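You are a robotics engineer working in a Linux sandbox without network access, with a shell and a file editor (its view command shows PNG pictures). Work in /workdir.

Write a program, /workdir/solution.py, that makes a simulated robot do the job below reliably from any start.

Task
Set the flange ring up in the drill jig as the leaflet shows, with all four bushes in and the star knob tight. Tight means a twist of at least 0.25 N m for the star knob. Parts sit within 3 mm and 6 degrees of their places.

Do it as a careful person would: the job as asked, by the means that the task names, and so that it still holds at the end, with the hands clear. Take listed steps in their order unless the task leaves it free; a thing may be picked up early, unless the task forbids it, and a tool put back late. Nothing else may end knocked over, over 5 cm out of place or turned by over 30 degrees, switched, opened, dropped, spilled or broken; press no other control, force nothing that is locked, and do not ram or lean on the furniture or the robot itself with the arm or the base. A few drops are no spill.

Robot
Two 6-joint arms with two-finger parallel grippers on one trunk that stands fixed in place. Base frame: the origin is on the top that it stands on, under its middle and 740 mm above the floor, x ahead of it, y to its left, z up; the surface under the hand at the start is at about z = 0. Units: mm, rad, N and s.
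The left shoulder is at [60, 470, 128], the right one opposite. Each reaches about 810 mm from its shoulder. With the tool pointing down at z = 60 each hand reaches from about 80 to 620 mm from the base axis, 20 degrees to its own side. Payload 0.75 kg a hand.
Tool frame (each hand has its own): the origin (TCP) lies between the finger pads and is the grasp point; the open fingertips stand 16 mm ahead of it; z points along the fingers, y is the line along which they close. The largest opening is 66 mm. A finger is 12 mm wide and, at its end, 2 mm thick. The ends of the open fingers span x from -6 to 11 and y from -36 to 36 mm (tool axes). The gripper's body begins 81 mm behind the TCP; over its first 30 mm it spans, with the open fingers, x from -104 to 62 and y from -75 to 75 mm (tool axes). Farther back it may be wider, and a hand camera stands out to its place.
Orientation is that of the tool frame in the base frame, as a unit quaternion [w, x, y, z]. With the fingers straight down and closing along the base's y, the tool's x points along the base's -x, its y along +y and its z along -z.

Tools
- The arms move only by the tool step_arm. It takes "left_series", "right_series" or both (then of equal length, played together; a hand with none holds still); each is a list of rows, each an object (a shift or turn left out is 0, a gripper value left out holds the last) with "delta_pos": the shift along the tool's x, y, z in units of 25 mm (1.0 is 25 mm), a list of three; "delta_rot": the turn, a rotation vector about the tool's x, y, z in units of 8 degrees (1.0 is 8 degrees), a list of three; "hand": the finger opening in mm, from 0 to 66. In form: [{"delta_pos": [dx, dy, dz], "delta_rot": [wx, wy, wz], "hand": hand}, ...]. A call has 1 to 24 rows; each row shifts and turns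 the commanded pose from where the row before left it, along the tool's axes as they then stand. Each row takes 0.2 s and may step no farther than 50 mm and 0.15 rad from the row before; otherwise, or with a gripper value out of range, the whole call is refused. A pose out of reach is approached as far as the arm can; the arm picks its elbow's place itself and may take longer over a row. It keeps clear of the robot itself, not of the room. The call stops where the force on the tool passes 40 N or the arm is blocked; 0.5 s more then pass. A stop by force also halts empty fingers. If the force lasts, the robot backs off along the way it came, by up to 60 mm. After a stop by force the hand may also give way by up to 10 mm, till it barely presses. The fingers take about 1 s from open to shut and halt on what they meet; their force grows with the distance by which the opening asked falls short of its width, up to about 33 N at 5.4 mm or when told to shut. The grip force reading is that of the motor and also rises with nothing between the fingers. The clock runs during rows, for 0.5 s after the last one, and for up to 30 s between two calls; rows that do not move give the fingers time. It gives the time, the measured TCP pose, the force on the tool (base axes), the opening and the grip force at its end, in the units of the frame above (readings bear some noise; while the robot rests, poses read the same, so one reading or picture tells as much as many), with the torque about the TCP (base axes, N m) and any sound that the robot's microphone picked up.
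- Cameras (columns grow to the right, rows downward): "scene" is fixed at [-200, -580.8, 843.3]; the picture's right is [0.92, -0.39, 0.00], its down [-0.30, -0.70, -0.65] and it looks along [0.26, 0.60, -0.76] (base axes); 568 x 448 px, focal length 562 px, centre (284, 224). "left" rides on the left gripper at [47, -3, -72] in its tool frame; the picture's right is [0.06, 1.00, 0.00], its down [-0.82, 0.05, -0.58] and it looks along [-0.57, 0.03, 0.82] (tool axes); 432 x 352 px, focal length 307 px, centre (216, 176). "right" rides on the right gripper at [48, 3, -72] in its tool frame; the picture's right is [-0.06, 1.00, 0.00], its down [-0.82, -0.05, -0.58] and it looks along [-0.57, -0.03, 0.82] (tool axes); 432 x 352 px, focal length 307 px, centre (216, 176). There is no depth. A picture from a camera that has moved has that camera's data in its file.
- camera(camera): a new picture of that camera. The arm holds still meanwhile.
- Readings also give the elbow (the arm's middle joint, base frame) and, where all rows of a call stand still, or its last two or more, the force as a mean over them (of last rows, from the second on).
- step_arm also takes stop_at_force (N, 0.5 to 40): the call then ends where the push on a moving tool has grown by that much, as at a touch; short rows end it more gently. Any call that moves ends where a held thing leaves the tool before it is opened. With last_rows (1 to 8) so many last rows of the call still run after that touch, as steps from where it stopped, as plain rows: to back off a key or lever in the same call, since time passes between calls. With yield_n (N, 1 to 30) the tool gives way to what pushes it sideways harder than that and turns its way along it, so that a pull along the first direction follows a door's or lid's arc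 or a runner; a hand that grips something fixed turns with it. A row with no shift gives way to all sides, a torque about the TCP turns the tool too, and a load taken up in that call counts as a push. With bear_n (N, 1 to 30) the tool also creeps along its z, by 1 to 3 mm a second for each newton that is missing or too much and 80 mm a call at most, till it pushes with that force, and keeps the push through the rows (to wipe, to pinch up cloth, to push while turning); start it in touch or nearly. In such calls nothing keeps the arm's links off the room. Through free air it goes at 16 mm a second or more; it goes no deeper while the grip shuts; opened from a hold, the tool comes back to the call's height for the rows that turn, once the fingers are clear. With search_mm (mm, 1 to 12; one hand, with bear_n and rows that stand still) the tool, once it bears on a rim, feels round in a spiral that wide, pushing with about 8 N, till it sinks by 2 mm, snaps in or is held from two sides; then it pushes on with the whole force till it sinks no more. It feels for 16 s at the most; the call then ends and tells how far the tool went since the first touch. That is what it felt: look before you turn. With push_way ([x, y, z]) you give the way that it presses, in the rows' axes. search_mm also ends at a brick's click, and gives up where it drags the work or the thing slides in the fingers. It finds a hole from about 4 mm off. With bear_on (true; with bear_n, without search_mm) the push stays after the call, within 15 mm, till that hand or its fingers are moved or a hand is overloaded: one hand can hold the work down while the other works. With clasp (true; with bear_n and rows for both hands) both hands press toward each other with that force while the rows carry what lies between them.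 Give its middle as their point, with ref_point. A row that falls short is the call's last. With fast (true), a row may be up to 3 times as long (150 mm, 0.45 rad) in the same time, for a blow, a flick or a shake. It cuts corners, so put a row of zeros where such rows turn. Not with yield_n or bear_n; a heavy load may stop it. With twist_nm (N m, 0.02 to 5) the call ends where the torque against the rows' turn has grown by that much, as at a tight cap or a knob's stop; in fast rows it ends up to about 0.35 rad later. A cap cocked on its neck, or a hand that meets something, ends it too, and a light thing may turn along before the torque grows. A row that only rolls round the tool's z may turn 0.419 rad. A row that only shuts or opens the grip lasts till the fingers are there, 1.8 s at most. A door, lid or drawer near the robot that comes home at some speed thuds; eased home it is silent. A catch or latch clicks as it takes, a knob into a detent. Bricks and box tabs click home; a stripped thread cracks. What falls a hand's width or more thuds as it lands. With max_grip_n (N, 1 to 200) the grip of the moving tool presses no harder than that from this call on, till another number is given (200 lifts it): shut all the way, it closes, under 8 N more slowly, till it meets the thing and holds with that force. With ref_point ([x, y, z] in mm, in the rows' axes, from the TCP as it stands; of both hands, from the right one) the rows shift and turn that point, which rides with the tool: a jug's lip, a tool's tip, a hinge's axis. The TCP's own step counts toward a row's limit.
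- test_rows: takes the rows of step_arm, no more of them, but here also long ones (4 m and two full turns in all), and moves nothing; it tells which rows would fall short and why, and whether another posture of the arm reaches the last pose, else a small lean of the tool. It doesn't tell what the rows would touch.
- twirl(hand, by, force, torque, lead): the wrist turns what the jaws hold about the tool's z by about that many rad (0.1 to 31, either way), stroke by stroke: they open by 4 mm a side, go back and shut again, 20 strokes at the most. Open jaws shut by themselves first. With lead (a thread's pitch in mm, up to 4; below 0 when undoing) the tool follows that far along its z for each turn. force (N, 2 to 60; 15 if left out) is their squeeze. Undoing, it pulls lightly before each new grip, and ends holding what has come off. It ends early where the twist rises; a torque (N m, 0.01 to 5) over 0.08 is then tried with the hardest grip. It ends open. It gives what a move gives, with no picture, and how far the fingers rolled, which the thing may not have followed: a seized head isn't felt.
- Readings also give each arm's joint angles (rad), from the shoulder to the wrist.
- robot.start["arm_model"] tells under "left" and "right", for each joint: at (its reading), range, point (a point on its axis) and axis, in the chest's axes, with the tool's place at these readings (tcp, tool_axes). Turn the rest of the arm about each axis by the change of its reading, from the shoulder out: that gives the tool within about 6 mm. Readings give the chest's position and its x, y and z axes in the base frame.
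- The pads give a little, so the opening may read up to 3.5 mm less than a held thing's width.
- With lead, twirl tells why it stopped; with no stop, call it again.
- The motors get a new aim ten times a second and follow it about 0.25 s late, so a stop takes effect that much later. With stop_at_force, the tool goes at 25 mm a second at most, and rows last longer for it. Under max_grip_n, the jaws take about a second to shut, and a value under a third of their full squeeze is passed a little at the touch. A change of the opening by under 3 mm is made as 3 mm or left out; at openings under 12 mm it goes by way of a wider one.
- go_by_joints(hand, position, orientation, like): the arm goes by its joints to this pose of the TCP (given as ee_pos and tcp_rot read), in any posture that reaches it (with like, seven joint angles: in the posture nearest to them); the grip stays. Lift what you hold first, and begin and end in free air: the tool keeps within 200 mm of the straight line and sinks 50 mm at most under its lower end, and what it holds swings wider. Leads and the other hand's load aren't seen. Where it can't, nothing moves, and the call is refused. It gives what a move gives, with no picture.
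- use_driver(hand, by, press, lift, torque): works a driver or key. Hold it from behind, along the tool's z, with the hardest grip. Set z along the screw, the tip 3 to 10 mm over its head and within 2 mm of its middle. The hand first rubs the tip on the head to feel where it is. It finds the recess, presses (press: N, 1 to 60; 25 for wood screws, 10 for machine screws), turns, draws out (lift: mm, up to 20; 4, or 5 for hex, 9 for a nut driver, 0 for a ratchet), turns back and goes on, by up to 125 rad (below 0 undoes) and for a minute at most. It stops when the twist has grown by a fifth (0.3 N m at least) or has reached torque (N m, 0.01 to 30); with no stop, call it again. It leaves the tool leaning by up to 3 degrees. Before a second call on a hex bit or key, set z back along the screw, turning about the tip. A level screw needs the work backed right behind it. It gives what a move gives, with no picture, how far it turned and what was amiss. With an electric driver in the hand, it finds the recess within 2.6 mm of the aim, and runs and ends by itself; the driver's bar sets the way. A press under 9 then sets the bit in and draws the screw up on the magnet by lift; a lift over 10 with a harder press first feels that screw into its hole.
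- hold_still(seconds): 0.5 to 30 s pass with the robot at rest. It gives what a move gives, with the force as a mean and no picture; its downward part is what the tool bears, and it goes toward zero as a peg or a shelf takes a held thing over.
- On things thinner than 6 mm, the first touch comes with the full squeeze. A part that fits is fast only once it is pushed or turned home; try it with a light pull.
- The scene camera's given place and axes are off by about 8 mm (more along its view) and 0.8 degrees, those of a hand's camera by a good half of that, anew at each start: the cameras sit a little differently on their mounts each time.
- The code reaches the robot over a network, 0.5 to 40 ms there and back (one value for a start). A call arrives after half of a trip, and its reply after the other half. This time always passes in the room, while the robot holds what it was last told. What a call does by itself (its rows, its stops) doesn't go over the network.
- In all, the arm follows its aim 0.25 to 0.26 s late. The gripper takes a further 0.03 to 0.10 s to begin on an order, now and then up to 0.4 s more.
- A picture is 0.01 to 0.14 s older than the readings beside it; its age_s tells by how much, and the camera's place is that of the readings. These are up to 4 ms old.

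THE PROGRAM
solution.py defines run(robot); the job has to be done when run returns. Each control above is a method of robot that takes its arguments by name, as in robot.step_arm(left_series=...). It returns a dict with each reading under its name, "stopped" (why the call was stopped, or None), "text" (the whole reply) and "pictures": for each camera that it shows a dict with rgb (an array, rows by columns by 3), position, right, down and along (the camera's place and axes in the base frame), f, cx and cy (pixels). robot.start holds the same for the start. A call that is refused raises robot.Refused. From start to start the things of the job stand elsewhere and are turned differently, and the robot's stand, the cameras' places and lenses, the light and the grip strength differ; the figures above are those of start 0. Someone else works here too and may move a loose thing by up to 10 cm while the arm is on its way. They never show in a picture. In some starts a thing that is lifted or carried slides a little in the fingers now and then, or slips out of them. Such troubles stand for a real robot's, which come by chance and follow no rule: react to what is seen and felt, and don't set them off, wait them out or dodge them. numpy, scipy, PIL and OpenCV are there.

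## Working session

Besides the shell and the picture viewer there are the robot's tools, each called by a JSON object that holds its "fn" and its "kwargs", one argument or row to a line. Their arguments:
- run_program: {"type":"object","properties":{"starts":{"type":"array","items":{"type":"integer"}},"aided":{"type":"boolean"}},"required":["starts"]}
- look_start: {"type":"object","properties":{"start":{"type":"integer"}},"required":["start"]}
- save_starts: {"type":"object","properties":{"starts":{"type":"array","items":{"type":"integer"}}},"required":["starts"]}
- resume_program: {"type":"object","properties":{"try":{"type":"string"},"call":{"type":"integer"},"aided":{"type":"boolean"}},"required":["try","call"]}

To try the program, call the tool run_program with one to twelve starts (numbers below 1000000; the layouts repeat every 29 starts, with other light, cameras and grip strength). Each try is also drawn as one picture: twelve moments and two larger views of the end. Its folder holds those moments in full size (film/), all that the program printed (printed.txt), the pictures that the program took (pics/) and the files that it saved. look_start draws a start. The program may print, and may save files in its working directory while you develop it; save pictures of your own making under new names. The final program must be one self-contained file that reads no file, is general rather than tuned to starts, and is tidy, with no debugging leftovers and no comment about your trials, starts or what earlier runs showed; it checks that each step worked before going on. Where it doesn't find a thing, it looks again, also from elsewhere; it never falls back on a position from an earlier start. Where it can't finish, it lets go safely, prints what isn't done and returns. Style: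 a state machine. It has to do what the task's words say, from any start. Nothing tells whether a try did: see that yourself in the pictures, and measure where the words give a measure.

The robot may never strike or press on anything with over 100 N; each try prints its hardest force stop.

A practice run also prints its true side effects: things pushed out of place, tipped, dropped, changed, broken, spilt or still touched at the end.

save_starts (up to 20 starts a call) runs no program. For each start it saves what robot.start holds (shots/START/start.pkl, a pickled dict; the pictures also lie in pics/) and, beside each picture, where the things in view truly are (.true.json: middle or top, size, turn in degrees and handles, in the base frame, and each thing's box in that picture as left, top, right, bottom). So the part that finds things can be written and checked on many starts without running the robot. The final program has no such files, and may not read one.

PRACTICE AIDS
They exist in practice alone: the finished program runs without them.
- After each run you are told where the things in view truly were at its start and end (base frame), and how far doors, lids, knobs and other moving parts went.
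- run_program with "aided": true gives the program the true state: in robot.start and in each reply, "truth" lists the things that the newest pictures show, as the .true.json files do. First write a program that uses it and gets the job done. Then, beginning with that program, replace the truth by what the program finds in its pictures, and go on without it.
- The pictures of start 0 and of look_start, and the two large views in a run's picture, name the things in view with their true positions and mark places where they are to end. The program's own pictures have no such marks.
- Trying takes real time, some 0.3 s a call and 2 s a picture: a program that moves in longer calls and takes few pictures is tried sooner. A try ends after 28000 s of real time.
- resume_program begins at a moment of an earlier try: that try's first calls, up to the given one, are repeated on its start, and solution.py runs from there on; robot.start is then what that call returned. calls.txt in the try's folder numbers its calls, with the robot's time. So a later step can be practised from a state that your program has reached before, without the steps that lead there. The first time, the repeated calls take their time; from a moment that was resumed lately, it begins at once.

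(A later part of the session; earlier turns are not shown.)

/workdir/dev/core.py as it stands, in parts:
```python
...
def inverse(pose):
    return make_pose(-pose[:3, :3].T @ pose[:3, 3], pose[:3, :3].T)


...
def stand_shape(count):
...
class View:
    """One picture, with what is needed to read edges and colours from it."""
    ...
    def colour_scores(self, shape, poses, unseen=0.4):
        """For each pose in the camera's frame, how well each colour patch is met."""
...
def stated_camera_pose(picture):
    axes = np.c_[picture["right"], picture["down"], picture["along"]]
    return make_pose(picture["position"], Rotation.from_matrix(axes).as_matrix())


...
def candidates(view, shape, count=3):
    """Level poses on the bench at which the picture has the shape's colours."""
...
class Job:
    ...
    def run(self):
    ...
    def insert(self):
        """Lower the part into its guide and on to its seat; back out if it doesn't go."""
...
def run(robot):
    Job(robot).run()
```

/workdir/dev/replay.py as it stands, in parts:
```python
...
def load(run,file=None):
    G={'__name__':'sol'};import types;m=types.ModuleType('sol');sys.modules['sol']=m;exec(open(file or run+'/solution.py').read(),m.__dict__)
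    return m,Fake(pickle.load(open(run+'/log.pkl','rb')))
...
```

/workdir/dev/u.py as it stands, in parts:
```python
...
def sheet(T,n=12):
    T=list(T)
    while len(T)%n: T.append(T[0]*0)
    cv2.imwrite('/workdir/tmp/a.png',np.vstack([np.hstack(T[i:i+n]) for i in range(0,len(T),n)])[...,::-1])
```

View /workdir/runs/033_start50003/film.png

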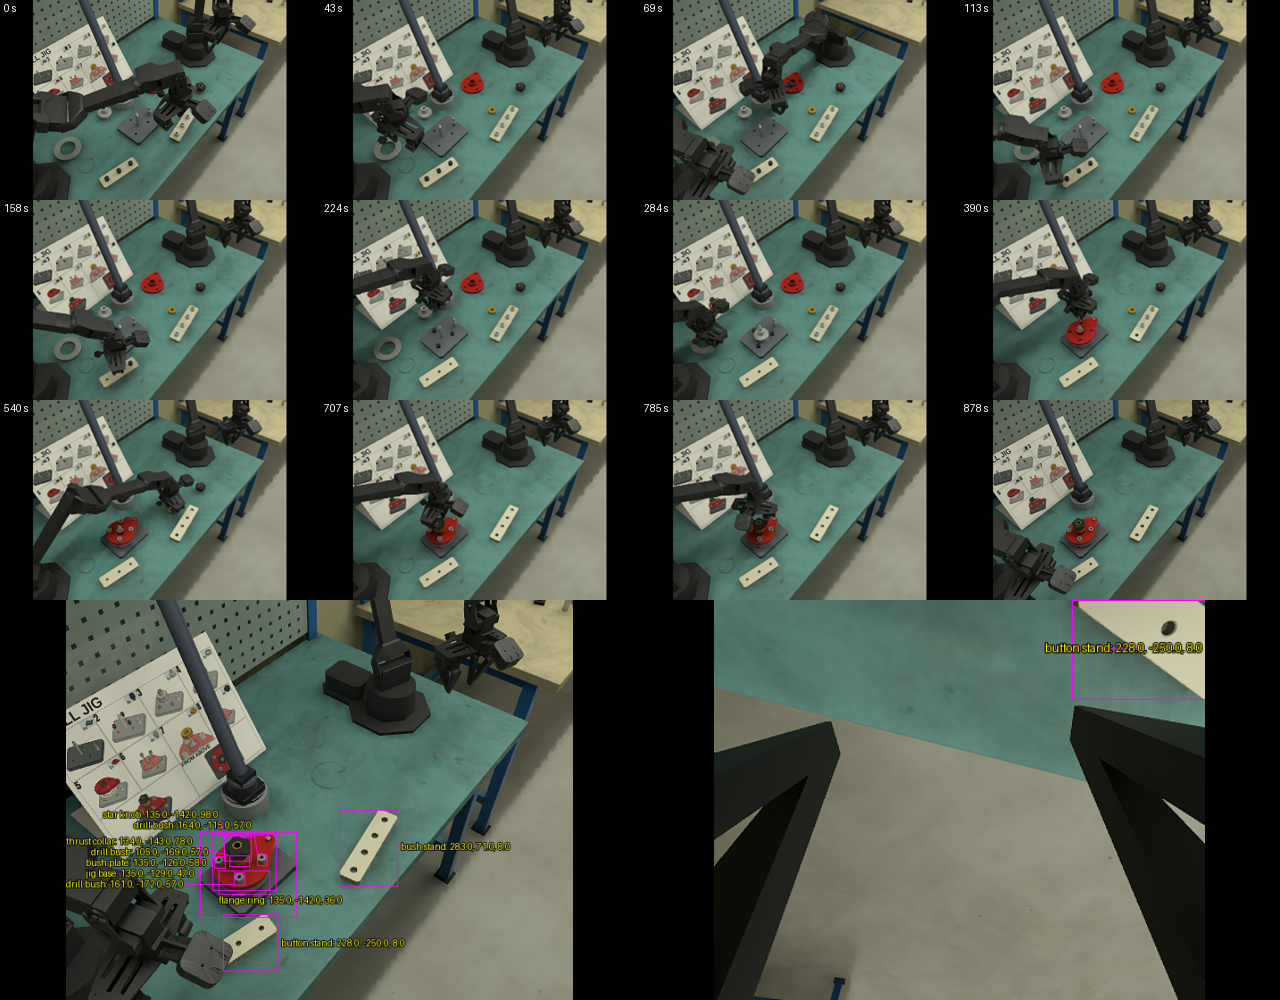

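```bash
cd /workdir && ls runs/033_start50003 runs/033_start50003/film; ls runs/033_start50003/pics | head -8; ls runs/033_start50003/pics | wc -l; cat runs/033_start50003/pics/$(ls runs/033_start50003/pics | grep json | sed -n 6p); head -30 runs/033_start50003/calls.txt; awk '{print $4,$5,$6,$7,$8}' runs/033_*/calls.txt | sort | uniq -c
```

```text
runs/033_start50003:
calls.txt
film
film.png
pics
printed.txt
solution.py

runs/033_start50003/film:
00_0s.png
01_43s.png
02_69s.png
03_113s.png
04_158s.png
05_224s.png
06_284s.png
07_390s.png
08_540s.png
09_707s.png
10_785s.png
11_878s.png
000_left.json
000_left.png
000_right.json
000_right.png
000_scene.json
000_scene.png
010_right.json
010_right.png
220
{"position": [82.5, -171.2, 223.3], "right": [-0.7169, 0.6971, -0.0018], "down": [0.5644, 0.5821, 0.5852], "along": [0.409, 0.4185, -0.8109], "f": 307.1, "cx": 216.0, "cy": 176.0, "age_s": 0.035}1 1.3 s step_arm
2 2.0 s go_by_joints
3 6.4 s step_arm
4 7.5 s step_arm
5 8.3 s go_by_joints
6 13.7 s step_arm
7 15.4 s step_arm
8 15.4 s camera
9 20.3 s step_arm
10 20.3 s camera
11 25.8 s step_arm
12 26.9 s step_arm
13 26.9 s camera
14 32.7 s step_arm
15 36.9 s step_arm
16 36.9 s camera
17 42.8 s step_arm
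18 48.1 s step_arm
19 50.6 s step_arm
20 50.7 s camera
21 56.9 s step_arm
22 59.0 s step_arm
23 64.2 s step_arm
24 64.2 s camera
25 69.5 s step_arm
26 69.5 s camera
27 75.0 s step_arm
28 75.9 s step_arm
29 76.0 s camera
30 81.4 s step_arm
   1421 camera    
     39 go_by_joints    
   4381 step_arm    
    551 test_rows    
```

```bash
cd /workdir && cat > dev/up.py <<'EOF'
# unaided pictures: up.py cols scale run idx... [run idx...]  (idx = position in the list of hand pictures; a:b ranges)
import sys,glob,json,cv2,numpy as np,os
cols,sc=int(sys.argv[1]),float(sys.argv[2]);out=[]
for a in sys.argv[3:]:
    if '_' in a: run=a;P=sorted((p for p in glob.glob(f'/workdir/runs/{run}/pics/*.png') if 'scene' not in p),key=lambda p:int(os.path.basename(p).split('_')[0]));continue
    for p in (P[slice(*[int(x) if x else None for x in a.split(':')])] if ':' in a else [P[int(a)]]):
        im=cv2.imread(p);j=json.load(open(p[:-3]+'json'))
        for m in json.loads(os.environ.get('MARK','[]')):
            d=np.subtract(m,j['position']);z=d@j['along']
            if z>0: cv2.drawMarker(im,(int(d@j['right']/z*j['f']+j['cx']),int(d@j['down']/z*j['f']+j['cy'])),(255,0,255),0,14,2)
        im=cv2.resize(im,None,fx=sc,fy=sc,interpolation=cv2.INTER_AREA)
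        cv2.putText(im,f"{run.split('start')[1]}:{os.path.basename(p)[:5]} z{j['position'][2]:.0f}",(2,12),0,.4,(0,255,255));out.append(im)
while len(out)%cols: out.append(out[0]*0)
cv2.imwrite('/workdir/tmp/a.png',np.vstack([np.hstack(out[i:i+cols]) for i in range(0,len(out),cols)]))
EOF
MARK='[[145,-60,94]]' python3 dev/up.py 4 .75 033_start50003 0:8; for f in $(ls runs/033_start50003/pics/*.json | head -8); do echo -n "$f "; cut -c1-45 $f; echo; done
```

```text
runs/033_start50003/pics/000_left.json {"position": [232.8, 212.6, 377.0], "right": 

runs/033_start50003/pics/000_right.json {"position": [296.0, -87.9, 313.2], "right": 

runs/033_start50003/pics/000_scene.json {"position": [595.5, -469.9, 847.7], "right":

runs/033_start50003/pics/010_right.json {"position": [172.0, -214.7, 287.2], "right":

runs/033_start50003/pics/013_right.json {"position": [209.9, -166.3, 234.4], "right":

runs/033_start50003/pics/017_right.json {"position": [82.5, -171.2, 223.3], "right": 

runs/033_start50003/pics/021_right.json {"position": [379.7, -258.1, 304.6], "right":

runs/033_start50003/pics/027_right.json {"position": [-73.2, -247.3, 302.0], "right":
```

View /workdir/tmp/a.png

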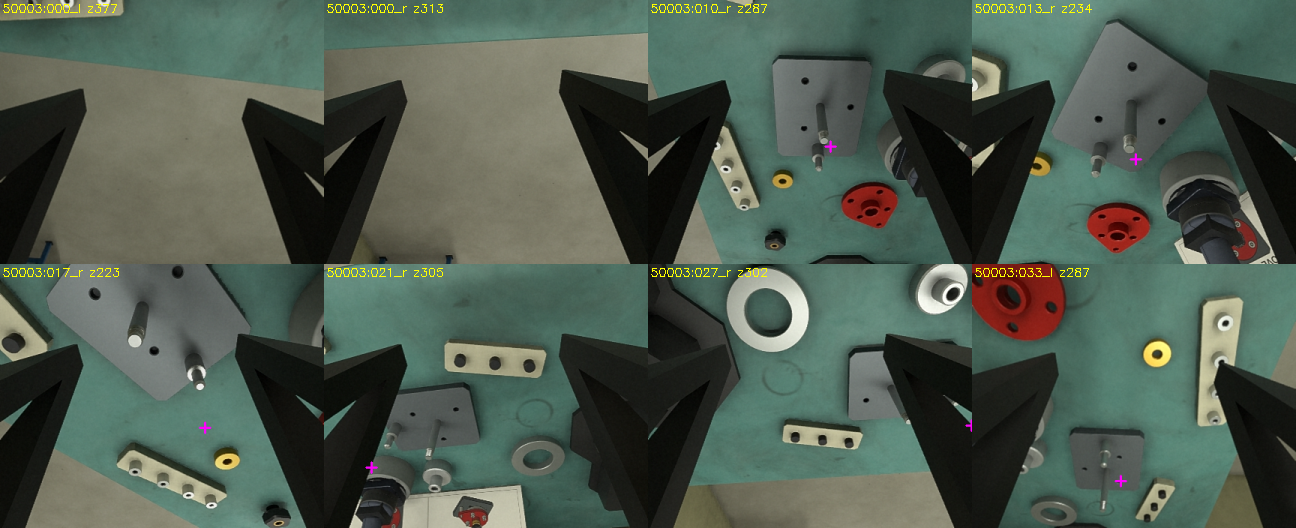

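```bash
cd /workdir && python3 dev/up.py 6 .55 $(for s in $(seq 50000 50011); do echo 033_start$s -2: ; done)
```

```text
(no output)
```

View /workdir/tmp/a.png

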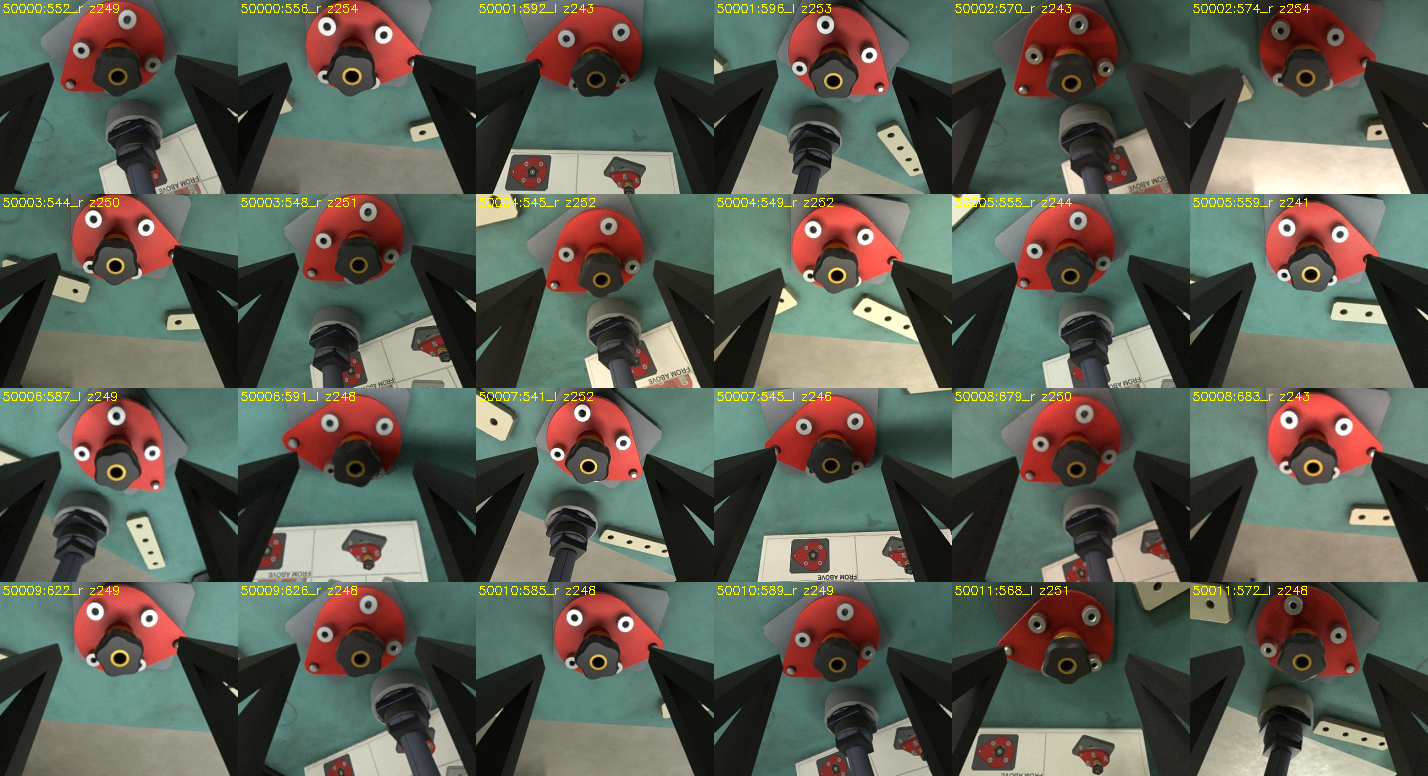

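```bash
cd /workdir && cat > dev/uz.py <<'EOF'
import sys,glob,json,os
for run in sys.argv[1:]:
    P=sorted((p for p in glob.glob(f'{run}/pics/*.json') if 'scene' not in p),key=lambda p:int(os.path.basename(p).split('_')[0]))
    Z=[json.load(open(p))['position'][2] for p in P]
    print(run[-5:],len(P),' '.join(f'{i}:{z:.0f}' for i,z in enumerate(Z) if z>212 and 11<i<len(P)-3))
EOF
python3 dev/uz.py runs/033_*
```

```text
50000 113 36:229 37:222 38:215 50:219 82:224 96:235 97:216
50001 123 32:221 36:227 37:221 38:213 50:214 54:223 69:217 77:217 80:223 81:222 82:220 83:256 107:232
50002 120 26:219 37:228 38:221 39:215 41:217 51:254 52:255 59:214 104:232
50003 109 36:234 37:228 38:219 54:219 96:213 97:216
50004 111 36:229 37:222 38:215 50:217 95:236 96:216
50005 116 36:224 37:217 54:220 62:219 77:214 85:220 99:235 100:221
50006 122 36:230 37:225 38:214 50:213 54:218 83:220 86:219 87:217 88:218 89:257 103:213 106:231 107:213
50007 112 36:230 37:222 38:215 54:221 96:238 97:213
50008 150 36:226 37:222 38:216 54:281 55:301 56:299 57:313 58:298 59:303 60:299 61:312 62:286 63:306 64:300 65:318 66:299 67:306 68:305 69:312 70:284 71:289 72:282 73:281 83:216 84:217 85:220 86:250 97:217 105:217 120:213 134:228 135:216
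50009 133 36:226 37:220 54:221 65:222 66:221 67:222 68:257 69:253 80:218 102:220 113:228 116:240
50010 122 36:230 37:221 38:213 50:220 78:220 79:223 80:221 81:256 102:218 105:237 106:214
50011 114 36:232 37:224 38:218 40:218 51:213 83:222 94:213 97:238 98:217
```

```bash
cd /workdir && python3 dev/up.py 8 .42 033_start50001 76:84 033_start50002 46:54 033_start50006 82:90 033_start50009 62:70 033_start50010 74:82 033_start50008 51:55 72:74 82:84
```

```text
(no output)
```

View /workdir/tmp/a.png

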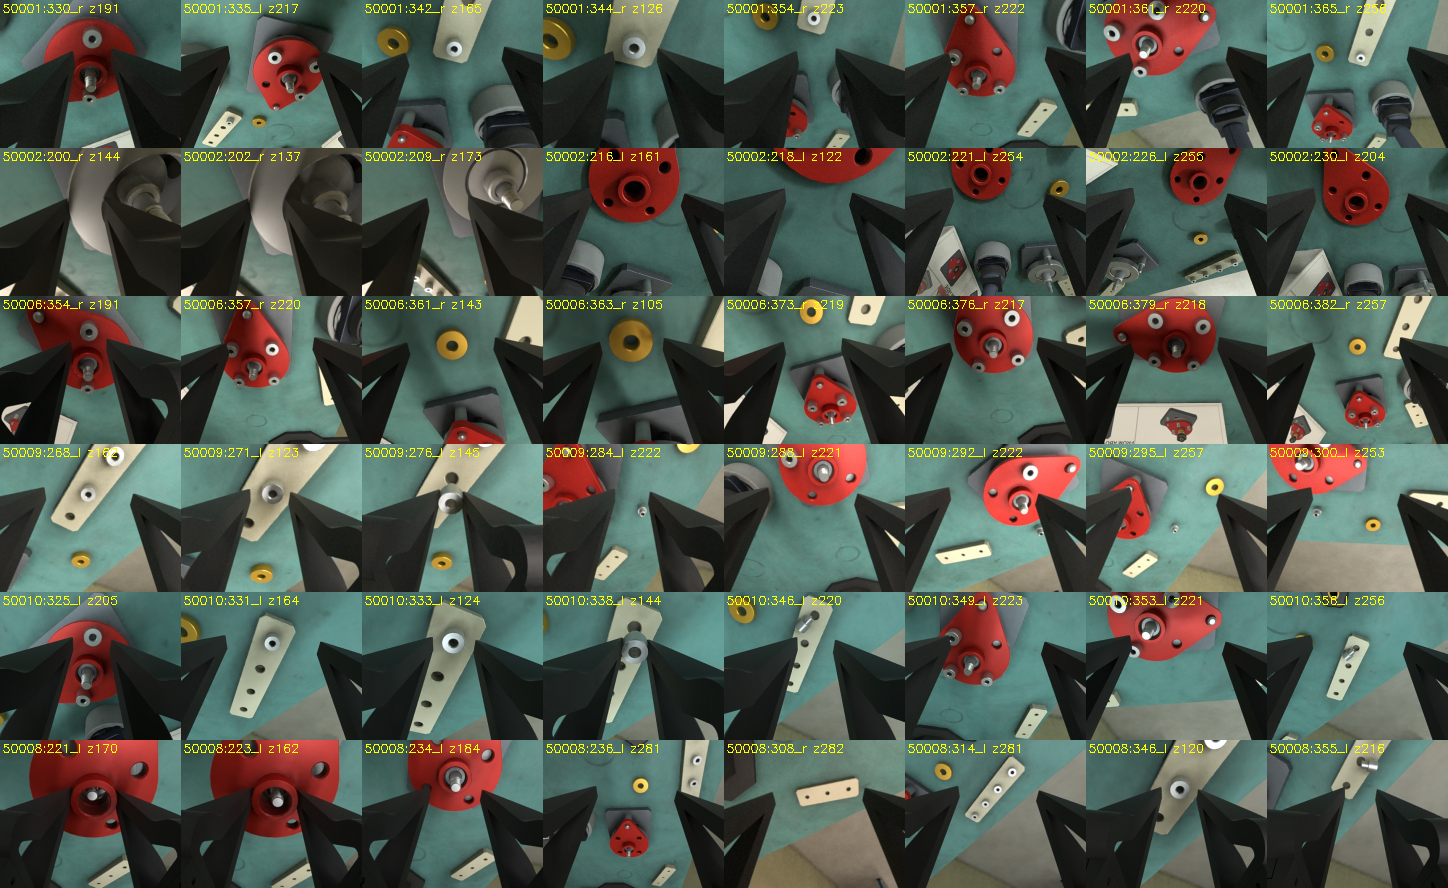

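```bash
cd /workdir && MARK='[[292,128,16]]' python3 dev/up.py 6 .55 033_start50008 2:12 54:62 70:76
```

```text
(no output)
```

View /workdir/tmp/a.png

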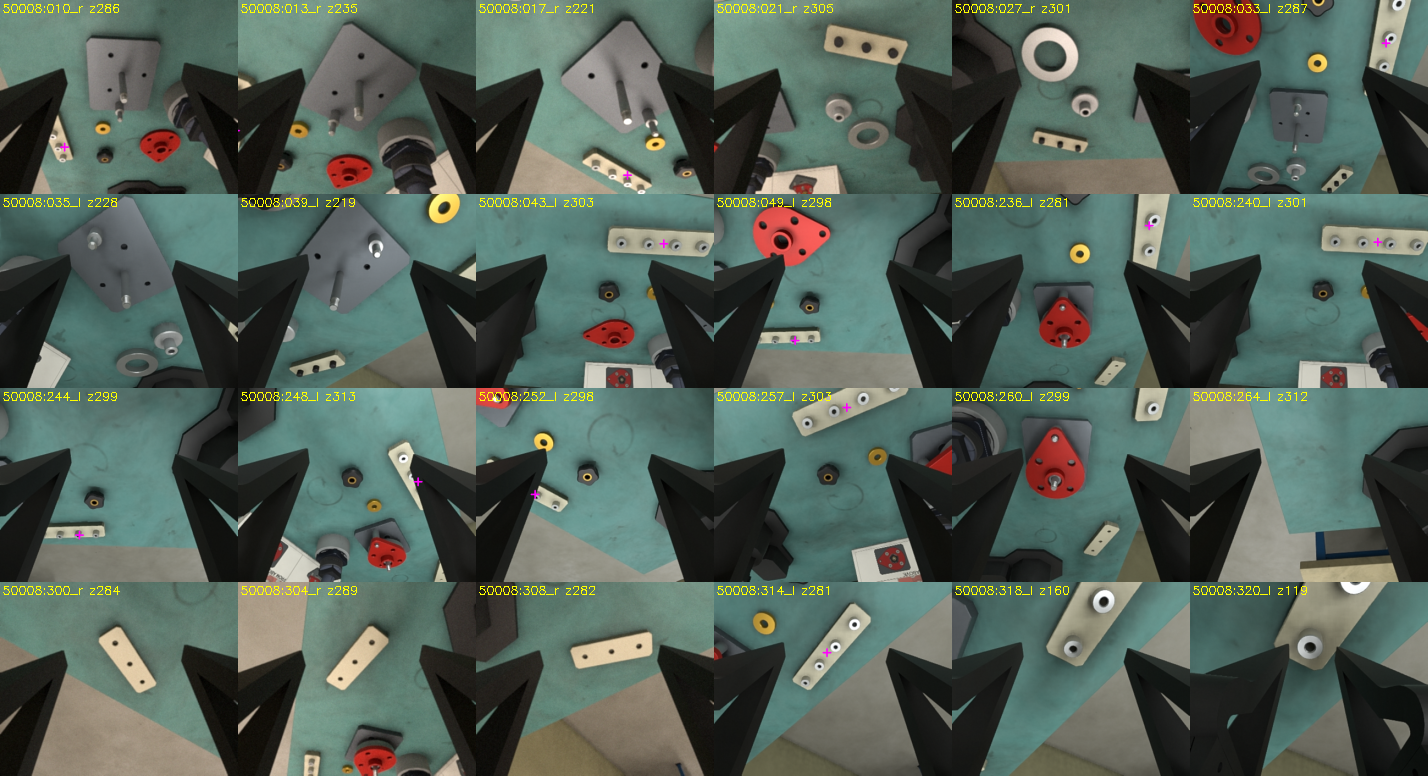

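```bash
cd /workdir && export OMP_NUM_THREADS=1; cat > dev/uc.py <<'EOF'
import sys,glob,json,types;sys.path.insert(0,'/workdir/dev')
from core import *
np.set_printoptions(precision=2,suppress=True,linewidth=200)
run=sys.argv[1];rigs={}
for p in sorted(glob.glob(f'/workdir/runs/{run}/pics/*.png')):
    if 'scene' in p or '/000_' in p: continue
    n=int(p.split('/')[-1][:3])
    if n>max(map(int,sys.argv[2:])): break
    j=json.load(open(p[:-3]+'json'));j['rgb']=cv2.imread(p)[...,::-1]
    rig=rigs.setdefault(p[-8:],types.SimpleNamespace(errors=0,bench_tint=None));rig.camera=lambda e:stated_camera_pose(j)
    v=View(j,rig,66);v.tint
    if str(n) in sys.argv[2:]:
        sh=stand_shape(4)
        for c in candidates(v,sh,2): print(n,c[:2,3].round(),v.colour_scores(sh,(inverse(v.camera)@c)[None],unseen=.3))
EOF
python3 dev/uc.py 033_start50008 43 236 240 314
```

```text
43 [294. 136.] [[1.   1.   0.65 0.42 0.64 1.  ]]
43 [294.  96.] [[0.77 0.79 0.3  0.3  0.5  0.83]]
236 [ 230. -320.] [[0.77 0.91 0.3  0.3  1.   0.67]]
236 [ 214. -296.] [[0.56 0.64 0.3  0.53 0.65 0.99]]
240 [294. 136.] [[1.   1.   0.65 0.42 0.42 1.  ]]
240 [294.  96.] [[0.76 0.75 0.3  0.3  0.5  0.83]]
314 [294. 128.] [[1. 1. 1. 1. 1. 1.]]
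314 [302. 208.] [[0.53 0.79 0.5  1.   0.15 0.77]]
```

{"fn": "run_program", "kwargs": {
  "starts": [50012,50013,50014,50015,50016,50017,50018,50019,50020,50021,50022,50023]
}}

```text
start 50012: the program ran to its end; ended at 847 s after 521 calls; force stops 0; side effects: none; picture: runs/034_start50012/film.png
truly, at the start (base frame, mm): jig base middle [155.0, -53.0, 47.0], turned -90.0 degrees; rest button middle [107.0, 173.0, 17.0], turned -76.0 degrees; rest button middle [119.0, 126.0, 17.0], turned -76.0 degrees; rest button middle [131.0, 80.0, 17.0], turned -76.0 degrees; centring boss middle [273.0, 35.0, 25.0], turned -127.0 degrees; flange ring middle [275.0, 251.0, 8.0], turned -55.0 degrees; bush plate middle [246.0, -266.0, 14.0], turned -100.0 degrees; drill bush middle [-5.0, -175.0, 18.0], turned -91.0 degrees; drill bush middle [-6.0, -223.0, 18.0], turned -91.0 degrees; drill bush middle [-6.0, -271.0, 18.0], turned -91.0 degrees; drill bush middle [-7.0, -319.0, 18.0], turned -91.0 degrees; thrust collar middle [84.0, -220.0, 6.0], turned -50.0 degrees; star knob middle [116.0, -303.0, 14.0], turned -62.0 degrees; leaflet middle [445.0, -172.0, 133.0], turned -92.0 degrees
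truly, at the end (base frame, mm): jig base middle [155.0, -53.0, 47.0], turned -90.0 degrees; centring boss middle [155.0, -40.0, 41.0], turned -137.0 degrees; flange ring middle [155.0, -40.0, 36.0], turned -77.0 degrees; bush plate middle [155.0, -56.0, 58.0], turned -90.0 degrees; drill bush middle [127.0, -68.0, 57.0], turned -141.0 degrees; drill bush middle [127.0, -11.0, 57.0], turned -99.0 degrees; drill bush middle [183.0, -69.0, 57.0], turned -79.0 degrees; thrust collar middle [155.0, -40.0, 78.0], turned -50.0 degrees; star knob middle [155.0, -40.0, 98.0], turned 103.0 degrees; leaflet middle [445.0, -172.0, 133.0], turned -92.0 degrees; button stand middle [119.0, 127.0, 8.0], turned -76.0 degrees; bush stand middle [-5.0, -250.0, 8.0], turned -91.0 degrees
The flange ring is set up and the star knob is tight.

start 50013: the program ran to its end; ended at 1630 s after 803 calls; force stops 0; side effects: none; picture: runs/034_start50013/film.png
truly, at the start (base frame, mm): jig base middle [145.0, -47.0, 47.0], turned 90.0 degrees; rest button middle [297.0, -214.0, 17.0], turned 107.0 degrees; rest button middle [283.0, -168.0, 17.0], turned 107.0 degrees; rest button middle [269.0, -122.0, 17.0], turned 107.0 degrees; centring boss middle [22.0, -121.0, 25.0], turned 56.0 degrees; flange ring middle [5.0, -256.0, 8.0], turned 105.0 degrees; bush plate middle [45.0, 150.0, 14.0], turned 79.0 degrees; drill bush middle [312.0, 97.0, 18.0], turned 115.0 degrees; drill bush middle [292.0, 141.0, 18.0], turned 115.0 degrees; drill bush middle [271.0, 184.0, 18.0], turned 115.0 degrees; drill bush middle [250.0, 227.0, 18.0], turned 115.0 degrees; thrust collar middle [167.0, 150.0, 6.0], turned 96.0 degrees; star knob middle [112.0, 310.0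, 14.0], turned 73.0 degrees; bush stand middle [281.0, 162.0, 8.0], turned 115.0 degrees; button stand middle [283.0, -168.0, 8.0], turned 107.0 degrees
truly, at the end (base frame, mm): jig base middle [146.0, -49.0, 47.0], turned 89.0 degrees; flange ring middle [146.0, -63.0, 36.0], turned 91.0 degrees; bush plate middle [146.0, -46.0, 58.0], turned 88.0 degrees; drill bush middle [117.0, -90.0, 57.0], turned -136.0 degrees; drill bush middle [173.0, -91.0, 57.0], turned -52.0 degrees; drill bush middle [175.0, -35.0, 57.0], turned 34.0 degrees; thrust collar middle [146.0, -62.0, 78.0], turned 69.0 degrees; star knob middle [146.0, -62.0, 98.0], turned -78.0 degrees; button stand middle [279.0, -168.0, 8.0], turned 109.0 degrees; bush stand middle [280.0, 164.0, 8.0], turned 115.0 degrees
Not done: drill bush 2 in its place

start 50014: the program ran to its end; ended at 1289 s after 654 calls; force stops 0; side effects: none; picture: runs/034_start50014/film.png
truly, at the start (base frame, mm): jig base middle [155.0, -53.0, 47.0], turned -90.0 degrees; rest button middle [53.0, 200.0, 17.0], turned -89.0 degrees; rest button middle [53.0, 152.0, 17.0], turned -89.0 degrees; rest button middle [54.0, 104.0, 17.0], turned -89.0 degrees; centring boss middle [271.0, 16.0, 25.0], turned -104.0 degrees; flange ring middle [169.0, 272.0, 8.0], turned -95.0 degrees; bush plate middle [271.0, -251.0, 14.0], turned -55.0 degrees; drill bush middle [23.0, -180.0, 18.0], turned -107.0 degrees; drill bush middle [9.0, -226.0, 18.0], turned -107.0 degrees; drill bush middle [-6.0, -272.0, 18.0], turned -107.0 degrees; drill bush middle [-20.0, -318.0, 18.0], turned -107.0 degrees; thrust collar middle [108.0, -203.0, 6.0], turned -100.0 degrees; star knob middle [127.0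, -283.0, 14.0], turned -80.0 degrees
truly, at the end (base frame, mm): jig base middle [155.0, -53.0, 47.0], turned -90.0 degrees; centring boss middle [155.0, -40.0, 41.0], turned 156.0 degrees; flange ring middle [155.0, -40.0, 36.0], turned -102.0 degrees; bush plate middle [155.0, -56.0, 58.0], turned -90.0 degrees; drill bush middle [127.0, -68.0, 57.0], turned -150.0 degrees; drill bush middle [126.0, -12.0, 57.0], turned -112.0 degrees; drill bush middle [183.0, -12.0, 57.0], turned -122.0 degrees; thrust collar middle [155.0, -40.0, 78.0], turned -94.0 degrees; star knob middle [155.0, -40.0, 98.0], turned -22.0 degrees; bush stand middle [1.0, -251.0, 8.0], turned -107.0 degrees; button stand middle [53.0, 153.0, 8.0], turned -89.0 degrees; leaflet middle [486.0, -55.0, 133.0], turned -93.0 degrees
The flange ring is set up and the star knob is tight.

start 50015: the program ran to its end; ended at 866 s after 493 calls; force stops 0; side effects: none; picture: runs/034_start50015/film.png
truly, at the start (base frame, mm): jig base middle [145.0, -47.0, 47.0], turned 90.0 degrees; rest button middle [325.0, -252.0, 17.0], turned 88.0 degrees; rest button middle [326.0, -204.0, 17.0], turned 88.0 degrees; rest button middle [327.0, -156.0, 17.0], turned 88.0 degrees; centring boss middle [135.0, -263.0, 25.0], turned 106.0 degrees; flange ring middle [15.0, -259.0, 8.0], turned 65.0 degrees; bush plate middle [42.0, 205.0, 14.0], turned 110.0 degrees; drill bush middle [271.0, 18.0, 18.0], turned 95.0 degrees; drill bush middle [266.0, 65.0, 18.0], turned 95.0 degrees; drill bush middle [262.0, 113.0, 18.0], turned 95.0 degrees; drill bush middle [257.0, 161.0, 18.0], turned 95.0 degrees; thrust collar middle [149.0, 117.0, 6.0], turned 91.0 degrees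; star knob middle [163.0, 207.0, 14.0], turned 93.0 degrees; bush stand middle [264.0, 89.0, 8.0], turned 95.0 degrees; button stand middle [326.0, -204.0, 8.0], turned 88.0 degrees
truly, at the end (base frame, mm): jig base middle [145.0, -47.0, 47.0], turned 90.0 degrees; bush plate middle [145.0, -44.0, 58.0], turned 90.0 degrees; drill bush middle [117.0, -32.0, 57.0], turned 105.0 degrees; drill bush middle [117.0, -89.0, 57.0], turned 86.0 degrees; drill bush middle [174.0, -88.0, 57.0], turned -63.0 degrees; drill bush middle [174.0, -32.0, 57.0], turned 19.0 degrees; thrust collar middle [145.0, -60.0, 78.0], turned 79.0 degrees; star knob middle [145.0, -60.0, 98.0], turned -134.0 degrees; button stand middle [325.0, -205.0, 8.0], turned 88.0 degrees; bush stand middle [264.0, 91.0, 8.0], turned 96.0 degrees
The flange ring is set up and the star knob is tight.

start 50016: the program ran to its end; ended at 838 s after 496 calls; force stops 0; side effects: none; picture: runs/034_start50016/film.png
truly, at the start (base frame, mm): jig base middle [145.0, 53.0, 47.0], turned 90.0 degrees; rest button middle [274.0, -215.0, 17.0], turned 82.0 degrees; rest button middle [280.0, -167.0, 17.0], turned 82.0 degrees; rest button middle [287.0, -120.0, 17.0], turned 82.0 degrees; centring boss middle [138.0, -119.0, 25.0], turned 100.0 degrees; flange ring middle [134.0, -286.0, 8.0], turned 80.0 degrees; bush plate middle [42.0, 281.0, 14.0], turned 101.0 degrees; drill bush middle [331.0, 165.0, 18.0], turned 92.0 degrees; drill bush middle [330.0, 213.0, 18.0], turned 92.0 degrees; drill bush middle [328.0, 261.0, 18.0], turned 92.0 degrees; drill bush middle [327.0, 309.0, 18.0], turned 92.0 degrees; thrust collar middle [156.0, 192.0, 6.0], turned 76.0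 degrees; star knob middle [168.0, 302.0, 14.0], turned 54.0 degrees; bush stand middle [329.0, 237.0, 8.0], turned 92.0 degrees; button stand middle [280.0, -167.0, 8.0], turned 82.0 degrees
truly, at the end (base frame, mm): jig base middle [140.0, 52.0, 47.0], turned 91.0 degrees; flange ring middle [141.0, 39.0, 36.0], turned 111.0 degrees; bush plate middle [141.0, 54.0, 58.0], turned 91.0 degrees; drill bush middle [112.0, 66.0, 57.0], turned -139.0 degrees; drill bush middle [113.0, 9.0, 57.0], turned 133.0 degrees; drill bush middle [170.0, 11.0, 57.0], turned -176.0 degrees; drill bush middle [169.0, 67.0, 57.0], turned 116.0 degrees; thrust collar middle [141.0, 38.0, 78.0], turned 53.0 degrees; star knob middle [141.0, 39.0, 98.0], turned 172.0 degrees; bush stand middle [328.0, 238.0, 8.0], turned 92.0 degrees; button stand middle [280.0, -167.0, 8.0], turned 82.0 degrees
The flange ring is set up and the star knob is tight.

start 50017: the program ran to its end; ended at 919 s after 546 calls; force stops 0; side effects: none; picture: runs/034_start50017/film.png
truly, at the start (base frame, mm): jig base middle [145.0, -47.0, 47.0], turned 90.0 degrees; rest button middle [263.0, -289.0, 17.0], turned 82.0 degrees; rest button middle [270.0, -241.0, 17.0], turned 82.0 degrees; rest button middle [276.0, -194.0, 17.0], turned 82.0 degrees; centring boss middle [164.0, -242.0, 25.0], turned 103.0 degrees; flange ring middle [23.0, -262.0, 8.0], turned 77.0 degrees; bush plate middle [17.0, 186.0, 14.0], turned 111.0 degrees; drill bush middle [323.0, 55.0, 18.0], turned 107.0 degrees; drill bush middle [309.0, 101.0, 18.0], turned 107.0 degrees; drill bush middle [295.0, 147.0, 18.0], turned 107.0 degrees; drill bush middle [282.0, 192.0, 18.0], turned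 107.0 degrees; thrust collar middle [216.0, 150.0, 6.0], turned 69.0 degrees; star knob middle [169.0, 246.0, 14.0], turned 95.0 degrees; bush stand middle [302.0, 124.0, 8.0], turned 107.0 degrees; button stand middle [270.0, -241.0, 8.0], turned 82.0 degrees
truly, at the end (base frame, mm): jig base middle [144.0, -45.0, 47.0], turned 90.0 degrees; rest button middle [165.0, -94.0, 17.0], turned 143.0 degrees; flange ring middle [144.0, -58.0, 36.0], turned 71.0 degrees; bush plate middle [144.0, -42.0, 58.0], turned 90.0 degrees; drill bush middle [116.0, -30.0, 57.0], turned -178.0 degrees; drill bush middle [116.0, -87.0, 57.0], turned -151.0 degrees; drill bush middle [172.0, -87.0, 57.0], turned -49.0 degrees; drill bush middle [173.0, -30.0, 57.0], turned 24.0 degrees; thrust collar middle [144.0, -58.0, 78.0], turned 42.0 degrees; star knob middle [144.0, -58.0, 98.0], turned -124.0 degrees; button stand middle [270.0, -241.0, 8.0], turned 82.0 degrees; bush stand middle [302.0, 124.0, 8.0], turned 107.0 degrees
The flange ring is set up and the star knob is tight.

start 50018: the program ran to its end; ended at 831 s after 489 calls; force stops 0; side effects: none; picture: runs/034_start50018/film.png
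truly, at the start (base frame, mm): jig base middle [145.0, -47.0, 47.0], turned 90.0 degrees; rest button middle [289.0, -315.0, 17.0], turned 79.0 degrees; rest button middle [298.0, -268.0, 17.0], turned 79.0 degrees; rest button middle [307.0, -221.0, 17.0], turned 79.0 degrees; centring boss middle [143.0, -208.0, 25.0], turned 106.0 degrees; flange ring middle [17.0, -260.0, 8.0], turned 82.0 degrees; bush plate middle [45.0, 191.0, 14.0], turned 112.0 degrees; drill bush middle [274.0, 57.0, 18.0], turned 82.0 degrees; drill bush middle [281.0, 105.0, 18.0], turned 82.0 degrees; drill bush middle [287.0, 153.0, 18.0], turned 82.0 degrees; drill bush middle [293.0, 200.0, 18.0], turned 82.0 degrees; thrust collar middle [186.0, 116.0, 6.0], turned 58.0 degrees; star knob middle [203.0, 275.0, 14.0], turned 89.0 degrees; bush stand middle [284.0, 129.0, 8.0], turned 82.0 degrees; button stand middle [298.0, -268.0, 8.0], turned 79.0 degrees
truly, at the end (base frame, mm): jig base middle [145.0, -47.0, 47.0], turned 90.0 degrees; rest button middle [166.0, -96.0, 17.0], turned 141.0 degrees; flange ring middle [146.0, -60.0, 36.0], turned 69.0 degrees; bush plate middle [145.0, -44.0, 58.0], turned 90.0 degrees; drill bush middle [117.0, -89.0, 57.0], turned -164.0 degrees; drill bush middle [173.0, -89.0, 57.0], turned -89.0 degrees; drill bush middle [173.0, -33.0, 57.0], turned 1.0 degrees; thrust collar middle [145.0, -60.0, 78.0], turned 39.0 degrees; star knob middle [145.0, -60.0, 98.0], turned -158.0 degrees; button stand middle [298.0, -269.0, 8.0], turned 79.0 degrees; bush stand middle [284.0, 129.0, 8.0], turned 82.0 degrees
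The flange ring is set up and the star knob is tight.

start 50019: the program ran to its end; ended at 870 s after 516 calls; force stops 0; side effects: none; picture: runs/034_start50019/film.png
truly, at the start (base frame, mm): jig base middle [145.0, 53.0, 47.0], turned 90.0 degrees; rest button middle [307.0, -164.0, 17.0], turned 121.0 degrees; rest button middle [282.0, -122.0, 17.0], turned 121.0 degrees; rest button middle [258.0, -81.0, 17.0], turned 121.0 degrees; centring boss middle [151.0, -137.0, 25.0], turned 107.0 degrees; flange ring middle [131.0, -263.0, 8.0], turned 100.0 degrees; bush plate middle [46.0, 303.0, 14.0], turned 99.0 degrees; drill bush middle [266.0, 115.0, 18.0], turned 83.0 degrees; drill bush middle [272.0, 162.0, 18.0], turned 83.0 degrees; drill bush middle [277.0, 210.0, 18.0], turned 83.0 degrees; drill bush middle [283.0, 258.0, 18.0], turned 83.0 degrees; thrust collar middle [183.0, 216.0, 6.0], turned 58.0 degrees; star knob middle [233.0, 374.0, 14.0], turned 61.0 degrees; bush stand middle [275.0, 186.0, 8.0], turned 83.0 degrees; button stand middle [282.0, -122.0, 8.0], turned 121.0 degrees
truly, at the end (base frame, mm): jig base middle [145.0, 54.0, 47.0], turned 90.0 degrees; flange ring middle [145.0, 42.0, 36.0], turned 114.0 degrees; bush plate middle [145.0, 57.0, 58.0], turned 90.0 degrees; drill bush middle [117.0, 69.0, 57.0], turned 92.0 degrees; drill bush middle [117.0, 13.0, 57.0], turned 19.0 degrees; drill bush middle [173.0, 13.0, 57.0], turned 66.0 degrees; drill bush middle [173.0, 69.0, 57.0], turned -5.0 degrees; thrust collar middle [145.0, 41.0, 78.0], turned 35.0 degrees; star knob middle [145.0, 41.0, 98.0], turned -158.0 degrees; bush stand middle [275.0, 186.0, 8.0], turned 83.0 degrees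; button stand middle [282.0, -124.0, 8.0], turned 121.0 degrees
The flange ring is set up and the star knob is tight.

start 50020: the program ran to its end; ended at 801 s after 491 calls; force stops 0; side effects: none; picture: runs/034_start50020/film.png
truly, at the start (base frame, mm): jig base middle [145.0, 3.0, 47.0], turned 90.0 degrees; rest button middle [308.0, -213.0, 17.0], turned 106.0 degrees; rest button middle [295.0, -167.0, 17.0], turned 106.0 degrees; rest button middle [282.0, -121.0, 17.0], turned 106.0 degrees; centring boss middle [142.0, -172.0, 25.0], turned 81.0 degrees; flange ring middle [-2.0, -280.0, 8.0], turned 81.0 degrees; bush plate middle [40.0, 189.0, 14.0], turned 134.0 degrees; drill bush middle [257.0, 77.0, 18.0], turned 68.0 degrees; drill bush middle [275.0, 122.0, 18.0], turned 68.0 degrees; drill bush middle [293.0, 166.0, 18.0], turned 68.0 degrees; drill bush middle [311.0, 211.0, 18.0], turned 68.0 degrees; thrust collar middle [190.0, 149.0, 6.0], turned 74.0 degrees; star knob middle [69.0, 338.0, 14.0], turned 85.0 degrees; button stand middle [295.0, -167.0, 8.0], turned 106.0 degrees; bush stand middle [284.0, 144.0, 8.0], turned 68.0 degrees
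truly, at the end (base frame, mm): jig base middle [145.0, 3.0, 47.0], turned 90.0 degrees; flange ring middle [145.0, -11.0, 36.0], turned 64.0 degrees; bush plate middle [145.0, 5.0, 58.0], turned 90.0 degrees; drill bush middle [117.0, 17.0, 57.0], turned 96.0 degrees; drill bush middle [117.0, -39.0, 57.0], turned 43.0 degrees; drill bush middle [173.0, -39.0, 57.0], turned 51.0 degrees; drill bush middle [174.0, 17.0, 57.0], turned 79.0 degrees; thrust collar middle [145.0, -10.0, 78.0], turned 50.0 degrees; star knob middle [145.0, -10.0, 98.0], turned -124.0 degrees; button stand middle [293.0, -165.0, 8.0], turned 105.0 degrees; bush stand middle [283.0, 145.0, 8.0], turned 68.0 degrees
The flange ring is set up and the star knob is tight.

start 50021: the program ran to its end; ended at 850 s after 492 calls; force stops 0; side effects: none; picture: runs/034_start50021/film.png
truly, at the start (base frame, mm): jig base middle [155.0, 47.0, 47.0], turned -90.0 degrees; rest button middle [53.0, 257.0, 17.0], turned -123.0 degrees; rest button middle [26.0, 217.0, 17.0], turned -123.0 degrees; rest button middle [0.0, 176.0, 17.0], turned -123.0 degrees; centring boss middle [304.0, 220.0, 25.0], turned -75.0 degrees; flange ring middle [231.0, 378.0, 8.0], turned -115.0 degrees; bush plate middle [256.0, -146.0, 14.0], turned -67.0 degrees; drill bush middle [37.0, -88.0, 18.0], turned -106.0 degrees; drill bush middle [23.0, -134.0, 18.0], turned -106.0 degrees; drill bush middle [10.0, -180.0, 18.0], turned -106.0 degrees; drill bush middle [-4.0, -226.0, 18.0], turned -106.0 degrees; thrust collar middle [115.0, -176.0, 6.0], turned -73.0 degrees; star knob middle [112.0, -281.0, 14.0], turned -122.0 degrees; bush stand middle [17.0, -157.0, 8.0], turned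 -106.0 degrees; leaflet middle [493.0, -19.0, 133.0], turned -94.0 degrees
truly, at the end (base frame, mm): jig base middle [245.0, 41.0, 47.0], turned -89.0 degrees; bush plate middle [245.0, 38.0, 58.0], turned -88.0 degrees; drill bush middle [217.0, 25.0, 57.0], turned 133.0 degrees; drill bush middle [216.0, 81.0, 57.0], turned -76.0 degrees; drill bush middle [272.0, 83.0, 57.0], turned 46.0 degrees; drill bush middle [274.0, 27.0, 57.0], turned -76.0 degrees; thrust collar middle [245.0, 54.0, 78.0], turned -64.0 degrees; star knob middle [245.0, 54.0, 98.0], turned 20.0 degrees; button stand middle [27.0, 216.0, 8.0], turned -123.0 degrees; bush stand middle [17.0, -157.0, 8.0], turned -106.0 degrees
The flange ring is set up and the star knob is tight.

start 50022: the program ran to its end; ended at 1017 s after 591 calls; force stops 0; side effects: none; picture: runs/034_start50022/film.png
truly, at the start (base frame, mm): jig base middle [155.0, 47.0, 47.0], turned -90.0 degrees; rest button middle [28.0, 260.0, 17.0], turned -78.0 degrees; rest button middle [38.0, 213.0, 17.0], turned -78.0 degrees; rest button middle [48.0, 166.0, 17.0], turned -78.0 degrees; centring boss middle [147.0, 205.0, 25.0], turned -72.0 degrees; flange ring middle [276.0, 376.0, 8.0], turned -77.0 degrees; bush plate middle [259.0, -196.0, 14.0], turned -95.0 degrees; drill bush middle [12.0, -206.0, 18.0], turned -125.0 degrees; drill bush middle [-16.0, -245.0, 18.0], turned -125.0 degrees; thrust collar middle [135.0, -186.0, 6.0], turned -80.0 degrees; star knob middle [143.0, -271.0, 14.0], turned -96.0 degrees; bush stand middle [25.0, -186.0, 8.0], turned -125.0 degrees
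truly, at the end (base frame, mm): jig base middle [154.0, 49.0, 47.0], turned -90.0 degrees; rest button middle [134.0, 98.0, 17.0], turned -46.0 degrees; flange ring middle [155.0, 62.0, 36.0], turned -149.0 degrees; bush plate middle [155.0, 46.0, 58.0], turned -90.0 degrees; drill bush middle [126.0, 34.0, 57.0], turned -163.0 degrees; drill bush middle [127.0, 91.0, 57.0], turned 125.0 degrees; drill bush middle [183.0, 90.0, 57.0], turned 34.0 degrees; drill bush middle [183.0, 33.0, 57.0], turned -89.0 degrees; thrust collar middle [154.0, 62.0, 78.0], turned -61.0 degrees; star knob middle [154.0, 62.0, 98.0], turned 59.0 degrees; button stand middle [37.0, 214.0, 8.0], turned -79.0 degrees; bush stand middle [25.0, -188.0, 8.0], turned -125.0 degrees; leaflet middle [482.0, 28.0, 133.0], turned -86.0 degrees
The flange ring is set up and the star knob is tight.

start 50023: the program ran to its end; ended at 831 s after 489 calls; force stops 0; side effects: none; picture: runs/034_start50023/film.png
truly, at the start (base frame, mm): jig base middle [145.0, -47.0, 47.0], turned 90.0 degrees; rest button middle [201.0, -335.0, 17.0], turned 55.0 degrees; rest button middle [229.0, -296.0, 17.0], turned 55.0 degrees; rest button middle [256.0, -256.0, 17.0], turned 55.0 degrees; centring boss middle [6.0, -132.0, 25.0], turned 81.0 degrees; flange ring middle [17.0, -283.0, 8.0], turned 54.0 degrees; bush plate middle [29.0, 190.0, 14.0], turned 109.0 degrees; drill bush middle [278.0, 100.0, 18.0], turned 73.0 degrees; drill bush middle [292.0, 146.0, 18.0], turned 73.0 degrees; drill bush middle [306.0, 192.0, 18.0], turned 73.0 degrees; drill bush middle [319.0, 238.0, 18.0], turned 73.0 degrees; thrust collar middle [174.0, 111.0, 6.0], turned 61.0 degrees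; star knob middle [203.0, 305.0, 14.0], turned 107.0 degrees; bush stand middle [299.0, 169.0, 8.0], turned 73.0 degrees; button stand middle [229.0, -296.0, 8.0], turned 55.0 degrees
truly, at the end (base frame, mm): jig base middle [145.0, -47.0, 47.0], turned 90.0 degrees; flange ring middle [146.0, -61.0, 36.0], turned 38.0 degrees; bush plate middle [145.0, -44.0, 58.0], turned 90.0 degrees; drill bush middle [117.0, -32.0, 57.0], turned 90.0 degrees; drill bush middle [117.0, -89.0, 57.0], turned 177.0 degrees; drill bush middle [173.0, -89.0, 57.0], turned -53.0 degrees; drill bush middle [173.0, -32.0, 57.0], turned 82.0 degrees; thrust collar middle [145.0, -60.0, 78.0], turned 38.0 degrees; star knob middle [145.0, -60.0, 98.0], turned -137.0 degrees; button stand middle [228.0, -296.0, 8.0], turned 55.0 degrees; bush stand middle [299.0, 169.0, 8.0], turned 73.0 degrees
The flange ring is set up and the star knob is tight.
```

```bash
cd /workdir; python3 dev/uz.py runs/034_*0013 runs/034_*0014 runs/034_*0022 runs/034_*0017
```

```text
50013 189 26:222 36:260 42:230 43:224 44:217 46:222 57:216 102:238 103:216 105:218 107:261 108:256 109:255 110:256 111:289 112:304 113:226 116:258 117:258 118:226 126:221 127:221 131:228 132:220 134:250 135:223 136:216 148:252 149:249 150:250 151:259 152:256 153:255 154:261 155:289 156:219 157:217 158:217 159:305 160:307 161:317 162:307 163:307 166:308 167:229 168:227 169:230 170:315 171:289 174:306 175:307 176:269 177:267 178:271 179:322 180:306 182:307 184:310 185:272
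50014 158 12:288 13:308 14:305 15:319 30:223 38:289 42:309 43:307 44:320 45:308 46:239 47:240 48:238 49:307 50:265 51:267 52:267 53:311 54:315 55:287 56:307 57:308 64:232 65:227 66:219 71:216 78:221 116:213 120:215 123:224 124:224 125:225 126:257 127:258 128:259 129:260 130:286 131:306 138:227 139:220 141:251 142:218
50022 133 21:217 22:215 23:216 24:254 30:218 31:216 32:216 33:255 34:254 55:226 56:218 69:215 73:223 88:216 96:216 114:215 117:239
50017 127 36:234 37:227 38:220 43:221 44:222 45:221 46:257 60:226 64:225 72:225 87:224 95:226 103:226 107:216 110:241 111:227 112:219
```

```bash
cd /workdir && python3 dev/up.py 6 .55 034_start50013 100:118 148:160
```

```text
(no output)
```

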